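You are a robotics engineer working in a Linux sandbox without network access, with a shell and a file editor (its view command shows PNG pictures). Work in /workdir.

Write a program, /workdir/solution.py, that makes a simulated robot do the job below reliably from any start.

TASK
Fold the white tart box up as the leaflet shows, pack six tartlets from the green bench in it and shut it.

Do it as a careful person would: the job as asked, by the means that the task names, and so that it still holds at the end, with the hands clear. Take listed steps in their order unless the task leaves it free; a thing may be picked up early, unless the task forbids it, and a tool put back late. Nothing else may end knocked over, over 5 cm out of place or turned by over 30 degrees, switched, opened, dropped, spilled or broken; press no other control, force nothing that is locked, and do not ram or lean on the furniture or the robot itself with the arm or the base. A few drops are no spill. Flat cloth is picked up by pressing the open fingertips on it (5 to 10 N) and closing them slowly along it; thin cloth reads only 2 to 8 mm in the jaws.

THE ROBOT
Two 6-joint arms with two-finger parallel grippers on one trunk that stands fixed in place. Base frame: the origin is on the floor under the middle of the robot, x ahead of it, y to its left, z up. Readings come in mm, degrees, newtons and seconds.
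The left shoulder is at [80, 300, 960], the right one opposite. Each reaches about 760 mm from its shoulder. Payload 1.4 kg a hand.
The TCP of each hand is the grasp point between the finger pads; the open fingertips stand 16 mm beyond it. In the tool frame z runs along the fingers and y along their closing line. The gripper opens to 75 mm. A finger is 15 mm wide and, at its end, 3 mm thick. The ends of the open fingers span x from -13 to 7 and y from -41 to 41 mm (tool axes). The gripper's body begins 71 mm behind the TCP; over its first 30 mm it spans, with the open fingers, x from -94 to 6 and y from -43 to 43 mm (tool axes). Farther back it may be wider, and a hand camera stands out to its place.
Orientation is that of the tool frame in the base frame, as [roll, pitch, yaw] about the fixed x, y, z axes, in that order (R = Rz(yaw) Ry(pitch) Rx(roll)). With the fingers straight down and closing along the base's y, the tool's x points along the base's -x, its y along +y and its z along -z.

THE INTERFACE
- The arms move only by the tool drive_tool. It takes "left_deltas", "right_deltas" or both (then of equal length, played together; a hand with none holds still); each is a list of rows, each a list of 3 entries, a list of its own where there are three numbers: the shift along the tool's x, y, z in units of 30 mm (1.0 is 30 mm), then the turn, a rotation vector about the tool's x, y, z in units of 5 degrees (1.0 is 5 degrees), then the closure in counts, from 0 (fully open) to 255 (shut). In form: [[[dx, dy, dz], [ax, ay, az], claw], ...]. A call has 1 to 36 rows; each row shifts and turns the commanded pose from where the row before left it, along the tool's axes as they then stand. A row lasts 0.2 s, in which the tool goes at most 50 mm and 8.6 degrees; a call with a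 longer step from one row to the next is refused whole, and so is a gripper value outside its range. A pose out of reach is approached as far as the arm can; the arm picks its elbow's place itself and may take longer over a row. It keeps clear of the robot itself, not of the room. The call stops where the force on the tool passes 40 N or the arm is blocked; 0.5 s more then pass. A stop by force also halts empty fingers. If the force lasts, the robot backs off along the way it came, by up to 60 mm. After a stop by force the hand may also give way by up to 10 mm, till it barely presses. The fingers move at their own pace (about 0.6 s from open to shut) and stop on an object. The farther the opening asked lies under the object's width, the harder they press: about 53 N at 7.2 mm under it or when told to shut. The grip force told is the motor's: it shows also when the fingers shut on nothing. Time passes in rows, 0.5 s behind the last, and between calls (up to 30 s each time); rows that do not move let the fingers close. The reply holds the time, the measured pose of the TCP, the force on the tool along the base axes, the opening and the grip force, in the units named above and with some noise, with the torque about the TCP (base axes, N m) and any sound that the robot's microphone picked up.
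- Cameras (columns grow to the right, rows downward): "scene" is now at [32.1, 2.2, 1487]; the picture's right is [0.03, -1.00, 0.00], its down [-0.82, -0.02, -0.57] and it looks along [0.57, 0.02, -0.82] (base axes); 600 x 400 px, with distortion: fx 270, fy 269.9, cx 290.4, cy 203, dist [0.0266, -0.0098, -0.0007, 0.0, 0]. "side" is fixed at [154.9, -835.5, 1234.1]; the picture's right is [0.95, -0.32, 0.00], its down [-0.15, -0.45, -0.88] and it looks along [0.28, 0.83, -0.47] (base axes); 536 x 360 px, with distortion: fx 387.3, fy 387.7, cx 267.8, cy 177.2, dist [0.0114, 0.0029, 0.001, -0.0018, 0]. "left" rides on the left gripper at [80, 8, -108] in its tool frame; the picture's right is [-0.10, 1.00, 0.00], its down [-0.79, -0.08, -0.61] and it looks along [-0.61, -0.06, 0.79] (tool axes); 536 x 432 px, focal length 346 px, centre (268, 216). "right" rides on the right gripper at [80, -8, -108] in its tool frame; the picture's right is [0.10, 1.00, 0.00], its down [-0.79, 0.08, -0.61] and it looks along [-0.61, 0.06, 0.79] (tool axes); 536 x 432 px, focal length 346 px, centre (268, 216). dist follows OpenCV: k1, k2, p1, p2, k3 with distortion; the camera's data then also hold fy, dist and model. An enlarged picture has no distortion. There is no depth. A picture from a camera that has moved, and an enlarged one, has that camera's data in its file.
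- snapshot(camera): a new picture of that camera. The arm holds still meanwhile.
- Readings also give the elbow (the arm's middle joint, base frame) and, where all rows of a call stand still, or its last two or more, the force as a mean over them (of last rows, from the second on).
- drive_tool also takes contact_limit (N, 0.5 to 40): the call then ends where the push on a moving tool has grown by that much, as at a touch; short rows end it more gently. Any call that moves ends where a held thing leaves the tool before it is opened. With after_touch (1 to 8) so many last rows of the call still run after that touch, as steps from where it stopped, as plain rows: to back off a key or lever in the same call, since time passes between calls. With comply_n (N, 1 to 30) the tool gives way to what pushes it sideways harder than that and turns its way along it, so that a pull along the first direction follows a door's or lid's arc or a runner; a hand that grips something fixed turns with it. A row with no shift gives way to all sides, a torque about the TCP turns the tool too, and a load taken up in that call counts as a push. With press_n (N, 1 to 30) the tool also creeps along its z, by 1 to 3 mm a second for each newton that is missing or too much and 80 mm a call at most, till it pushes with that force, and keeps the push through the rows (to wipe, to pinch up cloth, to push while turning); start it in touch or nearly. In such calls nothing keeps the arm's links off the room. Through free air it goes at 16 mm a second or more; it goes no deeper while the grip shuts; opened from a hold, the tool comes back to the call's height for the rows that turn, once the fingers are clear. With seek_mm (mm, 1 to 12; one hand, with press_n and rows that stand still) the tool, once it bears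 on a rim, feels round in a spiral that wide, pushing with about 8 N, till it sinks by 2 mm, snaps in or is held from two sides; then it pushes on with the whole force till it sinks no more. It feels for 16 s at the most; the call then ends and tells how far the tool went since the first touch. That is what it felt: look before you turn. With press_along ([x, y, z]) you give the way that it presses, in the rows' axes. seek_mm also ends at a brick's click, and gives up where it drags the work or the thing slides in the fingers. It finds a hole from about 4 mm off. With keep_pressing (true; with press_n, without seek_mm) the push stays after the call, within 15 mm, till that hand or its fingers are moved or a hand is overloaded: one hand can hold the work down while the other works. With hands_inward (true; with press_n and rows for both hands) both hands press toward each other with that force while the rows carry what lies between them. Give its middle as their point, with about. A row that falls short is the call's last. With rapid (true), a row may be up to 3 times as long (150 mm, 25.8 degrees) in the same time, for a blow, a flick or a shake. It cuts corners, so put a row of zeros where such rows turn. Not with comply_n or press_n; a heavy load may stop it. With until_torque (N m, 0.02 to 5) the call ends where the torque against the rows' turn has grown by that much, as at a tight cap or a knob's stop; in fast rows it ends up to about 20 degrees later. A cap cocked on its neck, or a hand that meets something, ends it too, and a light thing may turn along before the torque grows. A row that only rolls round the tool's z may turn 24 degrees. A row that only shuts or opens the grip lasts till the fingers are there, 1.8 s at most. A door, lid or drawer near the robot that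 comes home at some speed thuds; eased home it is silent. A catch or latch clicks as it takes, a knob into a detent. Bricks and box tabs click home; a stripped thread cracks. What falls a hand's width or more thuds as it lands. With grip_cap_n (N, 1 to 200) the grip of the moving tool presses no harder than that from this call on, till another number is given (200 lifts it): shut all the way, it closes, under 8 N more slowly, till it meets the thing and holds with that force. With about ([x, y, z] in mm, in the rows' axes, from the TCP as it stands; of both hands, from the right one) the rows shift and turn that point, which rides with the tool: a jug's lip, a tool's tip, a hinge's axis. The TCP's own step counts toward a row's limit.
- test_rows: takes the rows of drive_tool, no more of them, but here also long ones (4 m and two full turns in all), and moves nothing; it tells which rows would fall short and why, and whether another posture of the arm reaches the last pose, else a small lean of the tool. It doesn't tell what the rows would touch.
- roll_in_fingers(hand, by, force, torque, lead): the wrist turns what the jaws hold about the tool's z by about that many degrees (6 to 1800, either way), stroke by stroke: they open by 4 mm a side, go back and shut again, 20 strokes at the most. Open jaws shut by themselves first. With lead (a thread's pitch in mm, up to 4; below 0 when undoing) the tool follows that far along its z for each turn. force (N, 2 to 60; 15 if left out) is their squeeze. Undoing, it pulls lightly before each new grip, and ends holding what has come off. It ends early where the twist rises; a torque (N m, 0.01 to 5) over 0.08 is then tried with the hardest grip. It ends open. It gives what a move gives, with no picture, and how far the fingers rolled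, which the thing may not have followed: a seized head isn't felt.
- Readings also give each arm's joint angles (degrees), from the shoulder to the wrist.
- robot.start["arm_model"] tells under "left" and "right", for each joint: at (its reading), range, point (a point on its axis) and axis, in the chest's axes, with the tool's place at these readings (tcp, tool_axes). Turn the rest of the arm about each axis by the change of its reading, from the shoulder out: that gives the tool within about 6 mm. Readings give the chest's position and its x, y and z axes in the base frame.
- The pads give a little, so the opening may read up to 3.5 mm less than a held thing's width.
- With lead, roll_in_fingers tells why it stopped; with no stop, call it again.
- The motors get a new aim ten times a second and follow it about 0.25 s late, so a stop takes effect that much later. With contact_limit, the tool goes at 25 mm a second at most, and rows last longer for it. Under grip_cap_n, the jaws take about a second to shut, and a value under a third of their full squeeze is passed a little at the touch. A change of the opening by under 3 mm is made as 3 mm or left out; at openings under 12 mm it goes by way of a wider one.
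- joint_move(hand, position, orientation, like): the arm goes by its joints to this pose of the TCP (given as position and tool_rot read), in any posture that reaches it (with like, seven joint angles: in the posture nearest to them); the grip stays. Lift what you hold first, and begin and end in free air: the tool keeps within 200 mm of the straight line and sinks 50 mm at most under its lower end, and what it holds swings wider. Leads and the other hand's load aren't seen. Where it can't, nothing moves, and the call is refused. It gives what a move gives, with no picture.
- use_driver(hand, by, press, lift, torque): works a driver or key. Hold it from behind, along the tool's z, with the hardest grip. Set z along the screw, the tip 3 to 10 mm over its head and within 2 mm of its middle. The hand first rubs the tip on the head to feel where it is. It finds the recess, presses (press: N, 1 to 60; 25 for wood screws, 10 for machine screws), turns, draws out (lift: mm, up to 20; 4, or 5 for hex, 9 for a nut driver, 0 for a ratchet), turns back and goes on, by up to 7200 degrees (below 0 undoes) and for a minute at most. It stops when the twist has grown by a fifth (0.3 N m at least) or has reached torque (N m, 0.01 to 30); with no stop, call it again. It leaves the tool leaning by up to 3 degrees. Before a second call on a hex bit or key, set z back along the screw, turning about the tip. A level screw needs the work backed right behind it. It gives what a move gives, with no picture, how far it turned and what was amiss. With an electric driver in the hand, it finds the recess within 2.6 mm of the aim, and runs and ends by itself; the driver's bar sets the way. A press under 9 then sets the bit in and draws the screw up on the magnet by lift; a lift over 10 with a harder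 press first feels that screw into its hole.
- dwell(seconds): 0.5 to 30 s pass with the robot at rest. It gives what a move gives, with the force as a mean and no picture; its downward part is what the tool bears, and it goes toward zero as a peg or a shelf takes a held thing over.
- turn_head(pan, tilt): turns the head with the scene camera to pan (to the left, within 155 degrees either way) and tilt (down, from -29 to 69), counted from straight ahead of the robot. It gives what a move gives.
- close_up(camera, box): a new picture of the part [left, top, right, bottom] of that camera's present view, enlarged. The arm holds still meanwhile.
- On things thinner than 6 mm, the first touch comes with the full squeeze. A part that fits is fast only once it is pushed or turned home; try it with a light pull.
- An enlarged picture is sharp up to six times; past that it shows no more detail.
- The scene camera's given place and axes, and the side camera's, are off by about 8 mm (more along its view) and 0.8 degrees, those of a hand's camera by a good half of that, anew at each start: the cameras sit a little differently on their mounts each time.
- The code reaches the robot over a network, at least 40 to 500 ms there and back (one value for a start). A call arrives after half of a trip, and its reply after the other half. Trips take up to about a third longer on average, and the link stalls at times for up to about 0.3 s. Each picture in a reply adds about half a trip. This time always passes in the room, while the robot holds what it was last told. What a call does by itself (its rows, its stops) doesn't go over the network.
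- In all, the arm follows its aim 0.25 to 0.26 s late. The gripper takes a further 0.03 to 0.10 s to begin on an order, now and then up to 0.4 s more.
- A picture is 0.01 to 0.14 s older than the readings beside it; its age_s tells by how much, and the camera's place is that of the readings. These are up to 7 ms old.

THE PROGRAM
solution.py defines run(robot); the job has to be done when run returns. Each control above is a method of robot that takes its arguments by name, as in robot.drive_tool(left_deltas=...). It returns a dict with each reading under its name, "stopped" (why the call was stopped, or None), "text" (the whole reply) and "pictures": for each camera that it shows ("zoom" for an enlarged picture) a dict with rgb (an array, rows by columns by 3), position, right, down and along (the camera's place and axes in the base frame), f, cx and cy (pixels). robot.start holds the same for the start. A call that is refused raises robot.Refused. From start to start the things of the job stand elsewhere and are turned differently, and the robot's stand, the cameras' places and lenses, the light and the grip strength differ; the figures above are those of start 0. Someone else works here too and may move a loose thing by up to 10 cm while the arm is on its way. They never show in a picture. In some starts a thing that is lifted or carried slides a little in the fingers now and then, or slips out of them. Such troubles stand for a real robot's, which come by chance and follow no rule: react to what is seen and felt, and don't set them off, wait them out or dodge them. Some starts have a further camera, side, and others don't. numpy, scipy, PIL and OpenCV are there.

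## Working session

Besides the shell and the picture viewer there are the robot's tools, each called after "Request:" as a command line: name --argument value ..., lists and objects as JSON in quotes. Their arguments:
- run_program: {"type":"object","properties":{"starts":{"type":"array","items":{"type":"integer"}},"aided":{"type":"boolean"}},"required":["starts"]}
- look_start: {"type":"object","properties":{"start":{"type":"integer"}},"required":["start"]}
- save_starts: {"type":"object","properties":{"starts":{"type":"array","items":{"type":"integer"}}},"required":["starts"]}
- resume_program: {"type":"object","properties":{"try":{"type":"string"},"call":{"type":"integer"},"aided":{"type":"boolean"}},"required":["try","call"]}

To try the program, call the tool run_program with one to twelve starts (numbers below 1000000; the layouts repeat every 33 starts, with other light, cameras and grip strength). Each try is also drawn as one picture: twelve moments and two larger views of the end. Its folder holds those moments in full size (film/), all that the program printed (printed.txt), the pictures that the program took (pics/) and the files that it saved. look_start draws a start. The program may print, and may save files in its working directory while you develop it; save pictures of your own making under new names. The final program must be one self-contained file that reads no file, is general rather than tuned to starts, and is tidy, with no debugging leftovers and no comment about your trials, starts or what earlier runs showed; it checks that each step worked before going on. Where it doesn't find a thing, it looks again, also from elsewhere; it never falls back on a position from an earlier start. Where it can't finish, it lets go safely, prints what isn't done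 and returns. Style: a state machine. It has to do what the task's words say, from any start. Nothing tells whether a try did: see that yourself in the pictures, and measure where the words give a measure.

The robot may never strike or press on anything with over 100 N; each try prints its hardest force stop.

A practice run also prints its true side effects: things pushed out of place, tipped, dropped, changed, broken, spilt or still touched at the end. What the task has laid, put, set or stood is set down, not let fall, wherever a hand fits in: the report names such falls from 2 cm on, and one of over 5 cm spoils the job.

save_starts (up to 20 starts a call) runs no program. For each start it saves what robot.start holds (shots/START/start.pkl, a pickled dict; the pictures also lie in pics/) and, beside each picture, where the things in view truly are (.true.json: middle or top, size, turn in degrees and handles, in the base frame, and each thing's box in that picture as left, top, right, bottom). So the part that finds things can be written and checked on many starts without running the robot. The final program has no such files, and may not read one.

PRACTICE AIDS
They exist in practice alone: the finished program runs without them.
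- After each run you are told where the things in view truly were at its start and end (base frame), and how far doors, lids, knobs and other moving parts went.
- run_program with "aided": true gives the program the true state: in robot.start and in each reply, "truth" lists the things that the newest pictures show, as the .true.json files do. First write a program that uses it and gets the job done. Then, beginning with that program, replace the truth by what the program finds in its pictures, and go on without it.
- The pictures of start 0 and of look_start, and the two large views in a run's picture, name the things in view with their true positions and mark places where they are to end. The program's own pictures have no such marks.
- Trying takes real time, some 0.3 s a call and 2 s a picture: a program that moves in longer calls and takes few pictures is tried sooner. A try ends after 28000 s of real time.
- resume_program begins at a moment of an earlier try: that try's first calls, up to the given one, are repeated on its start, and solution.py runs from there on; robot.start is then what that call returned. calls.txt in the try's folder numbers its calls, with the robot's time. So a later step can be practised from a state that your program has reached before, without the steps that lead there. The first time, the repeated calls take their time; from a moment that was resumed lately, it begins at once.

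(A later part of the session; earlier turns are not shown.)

```bash
cd /workdir; cat src/h_pack.py src/i_shut.py src/j_job.py src/z_run.py
```

```text
# ------------------------------------------------------------------ the tartlets

SLOTS = np.array([(x, y, 0.) for x in (-57, 57, 0) for y in (-26, 31)])
TARTLET_GRIP = 1.7
BENCH_WIDTH, TRAY_WIDTH, HOLD_WIDTH = 68., 55., 47.
TRAY_TILTS, BENCH_TILTS = (0, 8, 16, 24), (0, 8, 16, 24, 31, 38, 43, 46, 48.5, 50)


def round_tartlet(spot, ground, tilt, way):
    """The hand's pose round a tartlet: the fingers lean out by tilt along the heading way, and close level."""
    z = heading(way) * sin(tilt) - UP * cos(tilt)
    height = 3 + TIP * cos(tilt) + 7 * sin(tilt)
    return pose([*spot, ground + 14] - z * (height - 14) / cos(tilt), frame(z, -heading(way)))


def hand_gap(arm, T, width, things):
    """The gap between things and an arm whose fingers are taken as the tapering plates that they are."""
    x, y, z = apply(invert(T), things[:, :3]).T
    out = np.abs(y) - width / 2
    heel, thickness = np.interp(z, [-56, -45, TIP], [-97, -64, -9]), np.interp(z, [-60, -15, TIP], [26, 7, 3])
    fingers = np.max([z - TIP, -71 - z, x - 7, .72 * (heel - x), -out, out - thickness], 0) - things[:, 3]
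    return min(fingers.min(), gap_between(arm.balls(T, width)[FINGER_BALLS:], things))


class Packing(Folding):
    """Moving tartlets: out of the blank's way, and into the tray."""

    def on_floor(self, spot):
        return apply(invert(self.box.place), [*spot, BENCH])[:2]

    def in_tray(self, spot):
        return self.locked() and (np.abs(self.on_floor(spot)) < (100, 76)).all()

    def ground(self, spot):
        return BENCH + CARD * self.in_tray(spot)

    def opening_at(self, spot):
        return TRAY_WIDTH if self.in_tray(spot) else BENCH_WIDTH

    def slots(self):
        return apply(self.box.place, SLOTS)[:, :2]

    def seated(self, spot):
        return cdist([spot], self.slots()).min() < 14

    def in_the_way(self, spot, margin=0):
        x, y = self.work_places()[0][:2, 3]
        return spot[0] < x + 230 + margin and spot[1] < y + 260 + margin

    def around(self, tartlets):
        """Balls on the box and on these tartlets."""
        rims = [apply(self.box.panel(name), RIM_POINT[RIM_PANEL == index]) for index, name in enumerate(NAMES)]
        card = np.vstack(rims + [self.box.points()])
        card = card[card[:, 2] > BENCH + 8]
        return np.vstack([np.c_[card, np.full(len(card), 2.)], tartlet_balls(tartlets) - [0, 0, 0, 2]])

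    def others(self, spot):
        return [other for other in self.tartlets if other is not spot]

    def plan_hold(self, arm, spot, tilt, width, things):
        """The room that the hand has round a tartlet at spot, and its best heading there."""
        other, ground = self.other(arm), self.ground(spot)
        things = things[np.linalg.norm(things[:, :2] - spot, axis=1) < 260]

        def room(way):
            path = [shift(z=z) @ round_tartlet(spot, ground, tilt, way) for z in (0, 25, 65)]
            least = min(arm.leeway(path, width, other), 8)
            return least if least < 0 or not len(things) else min(least, *(hand_gap(arm, T, width, things) * .7 for T in path))

        outward = bearing(spot - arm_base(arm.hand)[:2])
        return max((room(outward + swing) - abs(swing) / 400, outward + swing) for swing in range(-110, 111, 10))

    def plan_transfer(self, spot, targets, others):
        """The arm, tilt and headings with which a tartlet is best taken past others to one of the targets; None if there are none."""
        things, plans = self.around(others), []
        for arm in self.left, self.right:
            for tilt in TRAY_TILTS if any(map(self.in_tray, [spot, *targets])) else BENCH_TILTS:
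                room, way = self.plan_hold(arm, spot, tilt, self.opening_at(spot), things)
                for rank, target in enumerate(targets if room > 1 else []):
                    room_there, way_there = self.plan_hold(arm, target, tilt, HOLD_WIDTH, things)
                    if room_there > (3.5 if self.in_tray(target) else 1):
                        plans.append((min(room + 2, room_there, 7) - tilt / 30 - rank / 3, (arm, tilt, spot, way, target, way_there)))
        for _, plan in sorted(plans, key=lambda plan: -plan[0])[:12]:
            with suppress(Setback):
                self.carrying_path(*plan, things)
                return plan
        return None

    def free_spots(self, spot, gap):
        """Places on the bench that are this far from the box and well clear of the other tartlets."""
        grid = np.array([(x, y) for x in np.arange(self.edge + 42, 600, 18) for y in np.arange(-60, 420, 18.)])
        free = (cdist(grid, self.box.points()[:, :2]).min(1) > gap) & (cdist(grid, self.others(spot) + [(0, 0)]).min(1) > 78)
        return [place for place in grid[free] if self.on_bench(place, 36)]

    def carrying_path(self, arm, tilt, spot, way, target, way_there, things):
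        """Poses from spot to target, each between them as low as lets the hand and the tartlet pass well over the things."""
        start, goal = round_tartlet(spot, self.ground(spot), tilt, way), round_tartlet(target, self.ground(target) + 1, tilt, way_there)
        other, load = self.other(arm), tartlet_balls([spot], self.ground(spot))
        load[:, :3] = apply(invert(start), load[:, :3])
        line = [blend(start, goal, t) for t in np.linspace(0, 1, int(apart(start, goal)[0] / 14) + 2)]

        def gap(T):
            return min(hand_gap(arm, T, HOLD_WIDTH, things), gap_between(np.c_[apply(T, load[:, :3]), load[:, 3]], things))

        def lift(T):
            for least in 15, 10:
                for z in range(16, 135, 4):
                    if arm.room(shift(z=z) @ T, HOLD_WIDTH, other) > .8 and gap(shift(z=z) @ T) > least:
                        return z
            raise Setback('there is no clear way for the tartlet')

        path = [shift(z=z) @ T for z, T in zip(maximum_filter1d([lift(T) for T in line], 5), line)]
        if arm.leeway(path, HOLD_WIDTH, other) < .8 or min(map(gap, path)) < 8:
            raise Setback('there is no clear way for the tartlet')
        return [start] + path + [goal]

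    def sight_tartlet(self, arm, spot):
        """The foot of the tartlet that should be at spot, as the hand's own camera sees it."""
        (view, _), ground = self.hand_view(arm), self.ground(spot)
        seen = tartlets_in(view, spot[0] + np.arange(-70, 70.), spot[1] + np.arange(-70, 70.), ground)
        nearest = min(seen, key=lambda other: np.linalg.norm(other - spot), default=None)
        if nearest is None or np.linalg.norm(nearest - spot) > 18:
            raise Setback('the tartlet is not where it was')
        return tartlet_fit(view, np.r_[nearest, ground], 1)

    def sight_load(self, arm, foot):
        """The foot of the tartlet between the jaws, which should be at foot."""
        view, _ = self.hand_view(arm)
        for side in 1, -1:
            finger = [(x, side * (arm.opening / 2 + y), z) for x, y, z in ((7, -2, TIP + 2), (-13, -2, TIP + 2), (7, 8, TIP), (-60, -2, -45), (7, 30, -45))]
            cv2.fillConvexPoly(view.open, cv2.convexHull(view.project(apply(arm.pose, finger)).astype(np.int32)), 0)
        return tartlet_fit(view, foot, 2)

    def lower(self, arm, T):
        """Lets the hand down to T, with a stop just above it to work off the joints' lag. There their lead is taken away, or they would creep."""
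        self.move(arm, [shift(z=max(arm.aim[2, 3] - T[2, 3] - 4, 18)) @ T, shift(z=5) @ T], step=7)
        self.settle(arm, 3)
        self.move(arm, T, step=3)
        if arm.pose[2, 3] - T[2, 3] > 2:
            self.settle(arm, 1)
        arm.way[:] = 0

    def transfer(self, arm, tilt, spot, way, target, way_there):
        """Picks a tartlet up with a light grip, carries it low and sets it down."""
        log('transfer', arm.hand, tilt, spot, way, target, way_there)
        things, hover = self.around(self.others(spot)), round_tartlet(spot, self.ground(spot), tilt, way)
        self.reach(arm, shift(z=62 if self.in_tray(spot) else 42) @ hover, self.opening_at(spot))
        self.settle(arm)
        foot = self.sight_tartlet(arm, spot)
        log(' sight', foot - np.r_[spot, self.ground(spot)])
        start, *path, goal = self.carrying_path(arm, tilt, foot[:2], way, target, way_there, things)
        self.lower(arm, round_tartlet(foot[:2], foot[2], tilt, way))
        self.move(arm, arm.aim, width=0, rest=11, grip_cap_n=TARTLET_GRIP)
        self.show(arm, 'picked')
        if not 36 < arm.opening < 54:
            raise Setback('the jaws did not close on the tartlet')
        load = apply(invert(arm.pose), foot) * [1, 0, 1]
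        arm.way_down = path[-1:] + [goal]
        self.move(arm, path, step=16, twist=5)
        self.settle(arm)
        if arm.opening < 36:
            raise Setback('the tartlet slipped out')
        arm.way_down = path[::-1] + [start]
        self.confirm()
        slide = (self.sight_load(arm, apply(arm.pose, load)) - apply(arm.pose, load)) * [1, 1, 0]
        load += arm.pose[:3, :3].T @ slide * np.clip(np.linalg.norm(slide) / 10, .5, 1)
        log(' load', load, slide)
        arm.way_down = shift(*np.r_[target, self.ground(target) + 1] - apply(goal, load)) @ goal
        self.lower(arm, arm.way_down)
        self.show(arm, 'set')
        self.let_go(arm, TRAY_WIDTH, 62 * UP)
        self.show(arm, 'left')

    def vacancies(self, slots, others):
        """Where a tartlet can go: at each of these slots that is empty, or a little beside it if one of the others stands close."""
        others = others + [(0, 0)]
        empty = [slot for slot in slots if cdist([slot], others).min() > 38]
        steps = [self.box.place[:2, :2] @ (x, y) for x in range(-9, 10, 3) for y in range(-9, 10, 3)]
        places = [max((slot + step for step in steps),
                      key=lambda place: min(cdist([place], others).min(), 56) - np.linalg.norm(place - slot) / 3) for slot in empty]
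        return [place for place in places if cdist([place], others).min() > 50]

    def plan_room(self, margin=0):
        """A transfer of a tartlet from where the box is to be folded to a free part of the bench, or None."""
        for spot in sorted((spot for spot in self.tartlets if self.in_the_way(spot, margin)), key=lambda spot: -spot[1]):
            free = [place for place in self.free_spots(spot, 80) if not self.in_the_way(place, 35)]
            free.sort(key=lambda place: np.linalg.norm(place - spot) / 3 + abs(np.linalg.norm(place - arm_base('left')[:2]) - 400))
            if plan := self.plan_transfer(spot, free[:30:5], self.others(spot)):
                return plan
        return None

    def make_room(self):
        if not (plan := self.plan_room()):
            raise Setback('no hand can take the tartlets out of the way')
        self.transfer(*plan)

    def with_room(self, step):
        """Takes a step of the folding, unless a tartlet has come into its way and has to be moved first."""
        if plan := self.plan_room(-25):
            self.transfer(*plan)
        else:
            step()

    def plan_packing(self):
        """Makes sure that a hand fits at each slot once the slots before it are filled."""
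        for count, slot in enumerate(self.slots()):
            things = self.around(self.slots()[:count])
            if not any(self.plan_hold(arm, slot, tilt, HOLD_WIDTH, things)[0] > 4 for arm in (self.right, self.left) for tilt in TRAY_TILTS[::-1]):
                raise Setback('no pose of the hand will do for packing')

    def plan_relay(self, spot, targets, others):
        """A transfer to a place on the bench from where the tartlet can be taken on to one of the targets."""
        free = sorted(self.free_spots(spot, 62), key=lambda place: np.linalg.norm(place - arm_base('right')[:2] - (200, 0)))
        for place in free[:12:3]:
            if (plan := self.plan_transfer(spot, [place], others)) and self.plan_transfer(place, targets, others):
                return plan
        return None

    def pack_next(self):
        """Puts one more tartlet into the tray, at first into its corners; one that is too far off is first brought nearer."""
        loose = sorted((spot for spot in self.tartlets if not self.seated(spot)),
                       key=lambda spot: (not self.in_tray(spot), np.linalg.norm(spot - arm_base('right')[:2])))
        for slots in self.slots()[:4], self.slots():
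            for planner in self.plan_transfer, self.plan_relay:
                for spot in loose:
                    targets = self.vacancies(slots, self.others(spot))
                    if targets and (plan := planner(spot, targets, self.others(spot))):
                        return self.transfer(*plan)
        raise Setback('no hand can bring another tartlet to the box')

# ------------------------------------------------------------------ shutting

SHUT = {'back wall': 89, 'lid': 91, 'flap': 88}
TILTED = {'back wall': 90, 'lid': 60}
AJAR = {'back wall': 50, 'lid': 38, 'flap': 56}
# Ways of a hand's inner fingertip: inward of a wall's crease, height, tilt, opening.
BACKING = [(-45, 70, 60, 0), (-20, 41, 60, 0), (-4, 39, 60, 0)]
PRESS_HOME = [(36, 72, 25, 30), (30, 72, 22, 43), (30, 58, 22, 43), (30, 51, 22, 43)]


def over_the_lid(last):
    """The way of the fingertip that comes up from behind the lid and turns it to this angle."""
    return [(-205, 130, 45, 56), (-150, 80, 45, 56), (-80, 90, 45, 56)] + [
        (45 * sin(a) - 4.4 * cos(a), 49.6 + 45 * cos(a) + 4.4 * sin(a), 45, 56) for a in last * np.array([0, .21, .43, .64, .83, 1, 1])]


def from_front(box, name, point):
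    """How far inward of the front crease, and how high, a point is that is given along a panel from its crease."""
    x, _, z = apply(invert(box.crease('front wall')) @ box.crease(name) @ spin([0, -1, 0], box.angles[name]), point)
    return np.array([-x, z])


def on_flap(box, angle):
    """Where a fingertip holds the flap at this angle."""
    return from_front(box.bent({'flap': angle}), 'flap', [27, 0, -CARD / 2])


def trailing(tip, width):
    """The point of a hand's way at which its outer fingertip is at tip."""
    return (*(tip + width * sin(45)), 45, width)


def lowering(box, tip):
    """The way on which the outer fingertip goes down with the lid, from tip to just over the front wall's top."""
    hinge = from_front(box, 'lid', [0, 0, 0])
    radius = np.linalg.norm(tip - hinge)
    return [trailing(np.array([hinge[0] - np.sqrt(radius ** 2 - (z - hinge[1]) ** 2), z]), 30) for z in np.linspace(tip[1], 53, 8)]


class Shutting(Packing):
    """The right hand pushes the lid over. The left one, astride the lid's end, steers the flap in behind the front wall."""

    def tips(self, wall, points, choice):
        return [(self.box.crease(wall) @ leading_tip(*point, *choice), point[3]) for point in points]

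    def plan_tips(self, arm, wall, points, rival=None):
        """Where along a wall, with which lean and which way round a hand best goes through these points."""
        def score(choice):
            room = arm.leeway(self.tips(wall, points, choice), None, rival)
            return min(room, 10) - .1 * abs(choice[1]) - .05 * abs(choice[0]) if room > 3 else None

        return best([(along, lean, flip) for along in (0, -30, 30) for lean in (0, -12, 12, -24, 24, -36, 36) for flip in (1, -1)],
                    score, 'shutting the lid')

    def plan_shut(self):
        """The right hand's way over the lid, the left one's way to back the front wall, and its choice for the flap."""
        way, tilted = over_the_lid(70 - max(self.box.angles['lid'], 0) / 5), self.box.bent(TILTED)
        pushing = self.tips('back wall', way, self.plan_tips(self.right, 'back wall', way))
        backing = self.tips('front wall', BACKING, self.plan_tips(self.left, 'front wall', BACKING, self.right.sweep(pushing, None)))
        points = [trailing(on_flap(tilted, angle), 37) for angle in (10, 45, 120)] + lowering(tilted, on_flap(tilted, 115))[::7] + PRESS_HOME
        return pushing, backing, self.plan_tips(self.left, 'front wall', points, self.right.sweep(pushing[-1:], None))

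    def push_lid_over(self, pushing, backing):
        """Leaves the lid about 30 degrees open under one right fingertip, with the other one behind the back wall."""
        left, right, onward = self.left, self.right, -self.box.crease('back wall')[:3, 0]
        self.approach(left, backing[0][0], backing[1][0], 0)
        self.move(left, backing[2], step=6)
        self.reach(right, *pushing[0])
        self.expect(self.box.bent(AJAR), 'back wall', 'lid')
        self.move(right, pushing[1:3], step=15)
        self.move(right, pushing[3], step=15, push=2 * onward)
        self.move(left, left.aim, push=-2 * onward)
        self.track(right, pushing[4:], 7, step=8)
        self.move(right, right.aim, push=right.push - onward * (right.push @ onward - .5))
        self.move(left, backing[0], push=(0, 0, 0), rest=0)
        self.show(right, 'over')
        self.box, self.before = self.box.bent(TILTED), None

    def slope_lid(self):
        """Brings the lid to a slope at which the flap can swing in over the front wall."""
        for _ in range(4):
            self.expect(self.box, *LID)
            self.look()
            slope = 180 - self.box.angles['back wall'] - self.box.angles['lid']
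            if 20 < slope < 36:
                return
            self.move(self.right, shift(z=np.clip((30 - slope) / 1.5, -8, 8)) @ self.right.aim, step=3)
        raise Setback('the lid does not stand as it should')

    def fold_flap_under(self, choice):
        """Folds the flap till its edge will come down well behind the front wall. Gives the way on from there."""
        left, start = self.left, self.box
        tips = [on_flap(start, angle) for angle in np.linspace(start.angles['flap'] - 16, 112, 9)]
        (first, width), *arc = self.tips('front wall', [trailing(tip, 37) for tip in tips], choice)
        self.approach(left, first @ shift(z=-25), first, width, confirm=False)
        self.track(left, arc, 8, step=6, yielding=True)
        for _ in range(4):
            self.show(left, 'under')
            self.expect(self.box.bent({'flap': 102}), *LID)
            self.look()
            hinge, edge = from_front(self.box, 'lid', [0, 0, 0]), from_front(self.box, 'flap', [WIDTHS['flap'], 0, 0])
            lack = 19 - (hinge[0] - np.linalg.norm(edge - hinge))
            log('  lack', lack)
            if lack < 3:
                return self.tips('front wall', lowering(self.box, tips[-1]), choice)
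            tips.append(tips[-1] + unit(hinge - tips[-1]) * min(lack * .8, 8))
            self.track(left, self.tips('front wall', [trailing(tips[-1], 37)] * 2, choice), 9, step=3, yielding=True)
        raise Setback('the flap does not fold under')

    def tuck_flap(self, choice):
        """Lowers the lid till the flap is behind the front wall, and presses it home."""
        left, right = self.left, self.right
        way = self.fold_flap_under(choice)
        self.move(left, way[:1], yielding=True)
        self.track(left, way[1:], 10, step=6, rest=0, yielding=True)
        for _ in range(4):
            self.show(left, 'tuck')
            if left.pose[2, 3] - left.aim[2, 3] > 2.5:
                self.track(left, way[-1:], 10, yielding=True)
        if left.pose[2, 3] - left.aim[2, 3] > 7:
            raise Setback('the flap did not go in behind the front wall')
        turned, *way, (near, _), (home, _) = self.tips('front wall', PRESS_HOME, choice)
        self.move(left, [turned], step=8, push=-3 * UP, yielding=True)
        self.show(left, 'turned')
        self.move(left, way + [near], step=8, push=(0, 0, 0), yielding=True)
        for depth in range(2, 26, 2):
            if left.pose[2, 3] < home[2, 3] + 1:
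                break
            self.move(left, shift(z=-depth) @ near, yielding=True)
        self.show(left, 'pressed')
        self.move(right, right.aim @ shift(z=-50), push=(0, 0, 0), yielding=True)
        self.release(left)

    def shut(self):
        if not self.ready(self.plan_shut, self.packing_places(), SIDES, tolerance=70, lift=0):
            return
        pushing, backing, choice = self.plan_shut()
        log('shut', choice)
        self.push_lid_over(pushing, backing)
        try:
            self.slope_lid()
            self.mark('lid')
            self.tuck_flap(choice)
        finally:
            self.box, self.before = self.box.bent(AJAR), None
            self.expect(self.box.bent(SHUT), *LID)

    def pack(self):
        """Packs where the box can also be shut."""
        def plan():
            return self.plan_packing(), self.plan_shut()

        if any(map(self.in_tray, self.tartlets)) and alike(self.box.place, self.packed_at, 30):
            self.pack_next()
        elif self.ready(plan, self.packing_places(), SIDES, lift=0):
            self.packed_at = self.box.place
            self.pack_next()

# ------------------------------------------------------------------ the job as a state machine

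State = namedtuple('State', 'goal reached action tries')


class Job(Shutting):
    """In each state the robot looks, and acts till it sees the state's goal reached; then it goes on to the next state."""

    def __init__(self, robot):
        super().__init__(robot)
        self.state, self.tries, self.surveyed, self.informed = 0, 0, False, False
        self.packed_at = np.eye(4)

    def states(self):
        def folding(name, least, action, tries):
            return State(f'folding the {name}', lambda: self.box.angles[name] >= least, partial(self.with_room, action), tries)

        def slack_wings():
            return [name for name in WINGS if self.box.angles[name] < 88]

        return [
            State('finding the box and the tartlets', lambda: self.surveyed, self.survey, 5),
            State('making room for the box', lambda: not any(map(self.in_the_way, self.tartlets)), self.make_room, 12),
            *[folding(name, 73, partial(self.raise_side, name), 12) for name in SIDES],
            *[folding(name, 68, partial(self.fold_front_ear, name), 10) for name in ('far front ear', 'near front ear')],
            folding('inner wall', 28, self.start_inner_wall, 12),
            State('locking the front wall', self.locked, partial(self.with_room, self.roll_front), 10),
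            *[folding(name, 78, partial(self.fold_back_ear, name), 10) for name in ('far back ear', 'near back ear')],
            folding('back wall', 30, self.raise_back, 8),
            State('folding the wings', lambda: not slack_wings(), lambda: self.fold_wings(slack_wings()), 8),
            State('folding the flap', lambda: self.box.angles['flap'] >= 45, self.fold_flap, 8),
            State('packing the six tartlets', lambda: sum(map(self.seated, self.tartlets)) == 6, self.pack, 30),
            State('shutting the box', lambda: self.box.angles['back wall'] + self.box.angles['lid'] > 175, self.shut, 8),
        ]

    def survey(self):
        self.aim_head()
        self.find_blank()
        self.calibrate()
        if len(self.tartlets) != 6:
            raise Setback('six tartlets are not to be seen')
        self.surveyed = True

    def observe(self):
        for arm in self.right, self.left:
            self.park(arm)
        if self.surveyed:
            self.look()
            self.find_tartlets()
            if self.locked():
                self.box = self.box.bent(LOCKED)
        self.informed = True

    def recover(self):
        """Sets down what the hands hold, lets go and backs off."""
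        for arm in self.right, self.left:
            if arm.way_down is not None and arm.opening > 1:
                with suppress(Setback, self.robot.Refused):
                    self.move(arm, arm.way_down, push=(0, 0, 0), step=12, twist=4)
            if arm.pose[2, 3] < BENCH + 150:
                with suppress(Setback, self.robot.Refused):
                    arm.goal = arm.joints.copy()
                    self.let_go(arm, np.clip(arm.opening + 12, 60, OPEN) * (arm.opening > 1), -75 * arm.aim[:3, 2])
            arm.way_down = None

    def work(self):
        states = self.states()
        while self.state < len(states):
            state = states[self.state]
            if self.informed and state.reached():
                self.state, self.tries, self.awkward = self.state + 1, 0, []
                self.mark(state.goal)
            elif self.tries == state.tries:
                print('Not done:', '; '.join(state.goal for state in states[self.state:]))
                return
            else:
                self.tries += 1
                try:
                    if not self.informed:
                        self.observe()
                    if not state.reached():
                        self.informed = False
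                        state.action()
                        self.observe()
                except (Setback, self.robot.Refused) as trouble:
                    print(f'Setback in {state.goal}: {trouble}')
                    self.trouble(trouble)
                    self.awkward += [self.box.place] if self.surveyed else []
                    self.recover()
        print('The box is folded, packed and shut.')

def run(robot):
    Job(robot).work()
```

```bash
cd /workdir; cat src/f_hands.py; cat dev/f.sh; cat dev/mk.sh; cat dev/lab.py
```

```text
# ------------------------------------------------------------------ taking hold of the card


def along_panel(angle, depth, along=0., lean=0., flip=1):
    """In a crease's frame: the fingers lie along a panel that stands at this angle, their tips at depth from the crease."""
    return spin([0, -1, 0], angle) @ pose([depth, along, 0], turn(UP, lean) @ frame([-1, 0, 0], [0, flip, 0])) @ shift(z=-TIP)


def astride(tilt, inner, width, along, lean, flip):
    """In a crease's frame: one fingertip stands on the card at x = inner, and the hand is tipped inward about it."""
    return shift(inner, along, CARD / 2) @ spin([0, -1, 0], tilt) @ shift(width / 2) @ along_panel(90, 0, 0, lean, flip)


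def jaws_at_edge(crease, span, slope, skew, overlap, choice):
    """Pose and opening of jaws at this slope that reach over the edge of a panel which still lies askew between them."""
    gap = overlap * np.tan(np.radians(skew))
    across = shift(z=gap / 2 - span * sin(skew))
    return crease @ spin([0, -1, 0], slope) @ across @ along_panel(0, span * cos(skew) - overlap, *choice), gap


def leading_tip(inward, height, tilt, width, along, lean, flip):
    """In a crease's frame: the inner fingertip is at this place, and the fingers point inward by tilt."""
    return shift(-inward, along, height) @ spin([0, -1, 0], 90 - tilt) @ shift(z=-width / 2) @ along_panel(0, 0, 0, lean, flip)


class Hands(Sight):
    """Pressing on the box, pinching it and carrying it."""

    def standing(self, *spared):
        """Balls on the tartlets and on the card that stands off the bench, but for these panels."""
        card = self.box.points(spared)
        card = card[card[:, 2] > BENCH + 12]
        return np.vstack([np.c_[card, np.zeros(len(card))], tartlet_balls(self.tartlets)])

    def approach(self, arm, far, near, width, confirm=True):
        """Brings a hand by way of far to near, just short of the box."""
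        self.reach(arm, far, width)
        if confirm:
            self.confirm()
        self.move(arm, near)
        self.settle(arm)

    def withdraw(self, arm, step):
        """Shifts the hand by as much of this step as the arm allows."""
        for part in 1, .8, .6, .4, .2:
            T = shift(*np.multiply(step, part)) @ arm.aim
            if joint_room(arm.solve(T)) > 1 and arm.room(T, arm.width) > min(arm.room(arm.aim, arm.width), 1) - .4:
                return self.move(arm, T, push=(0, 0, 0), rest=0)

    def let_go(self, arm, width, step):
        self.move(arm, arm.aim, width=width, push=(0, 0, 0), rest=3, grip_cap_n=200, yielding=True)
        arm.way_down = None
        self.withdraw(arm, step)

    def check_pinch(self, arm, what, thickest=8):
        self.show(arm, 'pinch')
        if not 1 < arm.opening < thickest:
            raise Setback(f'the jaws did not close on the {what}')

    def plan_press(self, arm, spots, rival):
        """A pose of the shut hand with its fingertips on one of these spots, as upright as may be."""
        things = self.standing()

        def place(choice):
            spot, tilt, swing, roll = choice
            way = heading(bearing(spot - arm_base(arm.hand)) + swing) * sin(tilt) - UP * cos(tilt)
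            return fingertips(spot, heading(roll), way)

        def score(choice):
            T = place(choice)
            room = min(arm.leeway([T, shift(z=45) @ T], 0, rival, things), (apply(T, hand_hull(0))[:, 2].min() - BENCH - 18) / 2)
            return min(room, 10) - .12 * choice[1] if room > 3 else None

        return place(best([(spot, tilt, swing, roll) for spot in spots for tilt in (0, 15, 25, 35, 45)
                           for swing in (range(-90, 91, 30) if tilt else (0,)) for roll in range(0, 360, 30)], score, 'holding the box'))

    def press(self, arm, T, force, confirm=True):
        """Sets the shut fingertips down at T and pushes down."""
        self.approach(arm, shift(z=40) @ T, shift(z=9) @ T, 0, confirm)
        T = shift(z=-3) @ T
        self.move(arm, [T, (T, None, -force * UP)], step=5, rest=0)
        self.show(arm, 'press')

    def release(self, arm):
        self.move(arm, arm.aim, push=(0, 0, 0), rest=0)
        self.withdraw(arm, 45 * UP)

    def plan_grip(self, arms, walls, places):
        """An arm, and a pose in which it pinches one of these walls and can hold the box at places: (place, rival's balls)."""
        things = self.standing(*(name for name in PANELS if name not in hanging_on('back wall')))

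        def place(choice):
            _, wall, *grip = choice
            return self.box.crease(wall) @ shift(-3 * (wall == 'front wall')) @ along_panel(self.box.angles[wall], 30, *grip)

        def score(choice):
            arm, T = choice[0], place(choice)
            room = arm.leeway([T, shift(z=50) @ T], 24, self.other(arm), things)
            for P, rival in places:
                room = min(room, arm.room(P @ invert(self.box.place) @ T, 3, rival)) if room > 3 else room
            return min(room, 12) - .03 * abs(choice[3]) - .01 * abs(choice[2]) if room > 3 else None

        choice = best([(arm, wall, along, lean, flip) for arm in arms for wall in walls for along in (-35, -18, 0, 18, 35)
                       for lean in (-50, -40, -30, -20, 20, 30, 40, 50) for flip in (1, -1)], score, 'holding the box')
        return choice[0], place(choice)

    def grip(self, arm, T):
        """Comes down on an upright wall and pinches it."""
        self.approach(arm, shift(z=50) @ T, shift(z=35) @ T, 24)
        self.move(arm, T, step=7)
        self.move(arm, T, width=0, rest=4)
        self.check_pinch(arm, 'wall', 13)

    def carry(self, arm, target, lift=3):
        """Takes the box that the arm holds to target, just over the bench."""
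        start, grip = self.box.place, invert(self.box.place) @ arm.aim
        self.expect(self.box.moved(target))
        self.move(arm, [shift(z=lift) @ blend(start, target, t) @ grip for t in np.linspace(0, 1, 10)] + [target @ grip], step=15, twist=4)
        arm.way_down = levelled(target) @ grip

    def will_do(self, place, plan):
        """Whether the box has room at place, and plan finds poses for the hands there."""
        box, self.box = self.box, self.box.moved(place)
        try:
            x, y, _ = self.box.points().T
            return x.min() > DECK[0] + 6 and (np.interp(y, PLAN_Y, self.left.fence) - x).min() > 5 and plan() is not None
        except Setback:
            return False
        finally:
            self.box = box

    def ready(self, plan, places, walls, tolerance=22, lift=3):
        """Whether the box lies about at one of these places, so that plan works. If not, it is carried by one of these walls
        to a place that will do. Places where the step has gone wrong twice come last."""
        def awkward(place):
            return sum(alike(place, other, 9) for other in self.awkward) // 2

        here = self.box.place
        nearby = [here] * any(alike(here, place, tolerance) for place in places)
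        for place in sorted(nearby + [place for place in places if not alike(here, place, 9)], key=awkward):
            if not self.will_do(place, plan):
                continue
            if place is here:
                return True
            try:
                arm, T = self.plan_grip((self.left, self.right), walls, [(blend(here, place, t), None) for t in (.5, 1)])
            except Setback:
                continue
            log('bring', place[:2, 3], bearing(place[:, 0]))
            self.grip(arm, T)
            self.carry(arm, place, lift)
            self.let_go(arm, 24, 50 * UP)
            return False
        raise Setback('there is no place for the box where the hands can work on it')

#!/bin/sh
# f.sh run_start from-regex to-regex [grep -v]
cd /workdir; sed 's/  */ /g; s/\[ /[/g; s/ \]/]/g; s/\.\([] ]\)/\1/g; s/ t0//; s/tips //' runs/$1/log.txt | awk -v a="$2" -v b="$3" '$0~a{p=1} p{print} p&&$0~b{exit}' | grep -v -E "^ conf|!! right hand would|!! left hand would${4:+|$4}" | cut -c1-${W:-160}
#!/bin/sh
# usage: mk.sh [run_start call]  -> builds solution.py from src + lab + x.py
cd /workdir; python3 - "$@" <<'PY'
import sys,pickle,glob
src=''.join(open(f).read() for f in sorted(glob.glob('src/[a-y]_*.py')))+open('dev/lab.py').read()
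if len(sys.argv)>2:
    d=glob.glob(f'runs/{sys.argv[1]}*')[0];m=pickle.load(open(d+'/marks.pkl','rb'))[int(sys.argv[2])];src+=f'\nRESUME={m!r}\n';print(d[5:],m[0])
src+=open('dev/x.py').read();open('solution.py','w').write(src);compile(src,'solution.py','exec')
PY
import pickle,zlib,time
LOG = open('log.txt', 'w')
np.set_printoptions(precision=1, suppress=True, linewidth=200)
def log(*a):
    if not a: return
    print(*[round(float(x),1) if isinstance(x,(float,np.floating)) else x for x in a], file=LOG); LOG.flush()
RESUME=None;TRACE=12
def short(k): return ''.join(x[0] for x in k.split())
class Counter:
    def __init__(s,robot,n): s._r=robot; s.n=n; s.start=robot.start; s.Refused=robot.Refused; s.known={}; s.B=None; s.tilt=0; s.tarts=[]; s.t=0; s.note(robot.start)
    def note(s,r):
        s.t=r.get('time',s.t)
        for t in r.get('truth',[]):
            if 'now' in t and 'tart box' in t['name']:
                s.known[t['name'][15:].replace('right','near').replace('left','far').replace('lid wing','wing').replace('lid flap','flap').replace('tuck ','')]=t['now']
            if t['name']=='white tart box': s.B=pose([t['centre'][0],t['centre'][1],750],turn(UP,t['yaw'])) if t['tilt']<6 else pose(t['centre'],turn(UP,t['yaw'])@turn([1,0,0],t['tilt']))@shift(z=-1.4); s.tilt=t['tilt']
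        ta=[t['centre']+[t['tilt']] for t in r.get('truth',[]) if t['name']=='tartlet']
        if ta: s.tarts=ta
        if r.get('stopped'): log('  !!',r['stopped'][:150])
        for l in r.get('text','').split('\n'):
            if any(k in l for k in('sound','hear','click','short','thud')): log('  !!',l[:160])
    def __getattr__(s,k):
        f=getattr(s._r,k)
        def g(**kw):
            s.n+=1; B=s.B; r=f(**kw); s.note(r)
            if 'pictures' in r and r['pictures']: s.pic=list(r['pictures'].values())[0]
            if B is not None and np.linalg.norm(s.B[:3,3]-B[:3,3])>TRACE: log('  ~moved',(s.B[:2,3]-B[:2,3]).round(),k,where())
            return r
        return g
def where(tb=None):
    import traceback
    return [f.name+':'+str(f.lineno) for f in (traceback.extract_tb(tb) if tb else traceback.extract_stack()) if f.name not in('g','send','move','run','main','<module>','withdraw','where','<lambda>','work') and 'solution' in f.filename][-3:]
KINDS=('Arm','Box','Lens')
def dump(o):
    if type(o).__name__ in KINDS: return (type(o).__name__,{k:dump(v) for k,v in o.__dict__.items()})
    return o
def undump(o):
    if isinstance(o,tuple) and len(o)==2 and isinstance(o[0],str) and o[0] in KINDS:
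        x=object.__new__(globals()[o[0]]); x.__dict__.update({k:undump(v) for k,v in o[1].items()}); return x
    return o
class Lab:
    "mixin for experiments: compares with the truth, marks for resuming"
    G=np.eye(4);verbose=False;watch=()
    def __init__(s,robot):
        s.marks={};s.looks=[];s.t0=time.time()
        if RESUME:
            d=pickle.loads(zlib.decompress(RESUME[1])); s.robot=Counter(robot,RESUME[0]); s.robot.known,s.robot.B,s.robot.tarts=d.pop('_truth')
            s.__dict__.update({k:undump(v) for k,v in d.items()}); s.reading=robot.start
        else: super().__init__(Counter(robot,0))
    def mark(s,name):
        d={k:dump(v) for k,v in s.__dict__.items() if k not in('robot','marks','reading','looks','result','t0','verbose','watch','setbacks','sightings')}; d['_truth']=(s.robot.known,s.robot.B,s.robot.tarts)
        s.marks[s.robot.n]=(s.robot.n,zlib.compress(pickle.dumps(d))); pickle.dump(s.marks,open('marks.pkl','wb')); log(f'@{s.robot.n}',name,f't={s.robot.t:.0f}/{time.time()-s.t0:.0f}')
    def trouble(s,e):
        log('SETBACK',str(e)[:110],where(e.__traceback__),s.truth());s.setbacks=getattr(s,'setbacks',0)+1
        if s.setbacks>s.patience: raise SystemExit('patience')
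    patience=5
    def truth(s):
        R=s.robot
        if R.B is None: return ''
        return f"box{R.B[:2,3].round()} y{bearing(R.B[:,0])%360:.0f} t{R.tilt:.0f} "+' '.join(f"{short(k)}={v:.0f}" for k,v in R.known.items() if (k in s.unsure or k in s.watch))
    def show(s,arm,tag=''):
        B=invert(s.box.place if s.robot.B is None else s.G@s.robot.B); M=arm.pose; w=arm.opening
        if tag in('picked','set','left'):
            t=np.array(s.robot.tarts);p=apply(s.G,t[:,:3]);i=np.linalg.norm(p-M[:3,3],axis=1).argmin();H=frame(UP,-M[:3,0])
            return log('   >',tag,'tart-tcp',H.T@(p[i]-M[:3,3]),'in box',apply(B,p[i]).round(),'tilt',t[i,3],'err',H.T@(M[:3,3]-arm.aim[:3,3]),'w',w,'g',s.reading[arm.hand+'_gripper_force'])
        log('   >',tag,arm.hand[0],'tips',apply(B@M,[0,w/2,16]).round(),apply(B@M,[0,-w/2,16]).round() if w>4 else '','err',(B[:3,:3]@(M[:3,3]-arm.aim[:3,3])).round(),'F',(B[:3,:3]@arm.force).round(),'w',w,'g',round(s.reading[arm.hand+'_gripper_force']),s.truth())
    def note(s,arm,error,band):
        open('settle.txt','a').write(' '.join(map(str,[SIGN[arm.hand],*np.r_[arm.goal,error,band,arm.way,arm.trim.ravel()].round(2)]))+'\n')
    def adjust(s):
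        super().adjust()
        if s.robot.B is not None: s.G=s.box.place@invert(s.robot.B)
    def report(s,view,box,agreed,shown,lifted):
        R=s.robot;T=None if R.B is None else Box(s.G@R.B,dict(R.known))
        pic={**R.pic,'rgb':cv2.imencode('.png',R.pic['rgb'])[1]}
        s.looks.append(dict(n=R.n,pic=pic,camera=view.camera,open=np.packbits(view.open>0),guess=dump(s.box),before=dump(s.before),unsure=s.unsure,lifted=lifted,truth=dump(T),found=dump(box)))
        pickle.dump(s.looks,open('looks.pkl','wb'))
        names=[k for k in NAMES if k in s.unsure or (T and abs(T.angles[k]-box.angles[k])>(4,8)[k in('wall top','inner wall')])]
        log(f' {"conf" if lifted=="confirm" else "look"}{R.n} {agreed/(shown+10):.2f}',box.place[:2,3].round(),round(bearing(box.place[:,0])%360),'e',offset(T.place,box.place)[[0,1,5]].round() if T else '',
            ' '.join(f"{short(k)}={box.angles[k]:.0f}"+(f"({T.angles[k]:.0f})" if T else '') for k in names))

def run(robot):
    s=X(robot)
    try: s.main()
    except (Exception,SystemExit) as e: log('FAILED',repr(e)[:200],where(e.__traceback__))
```

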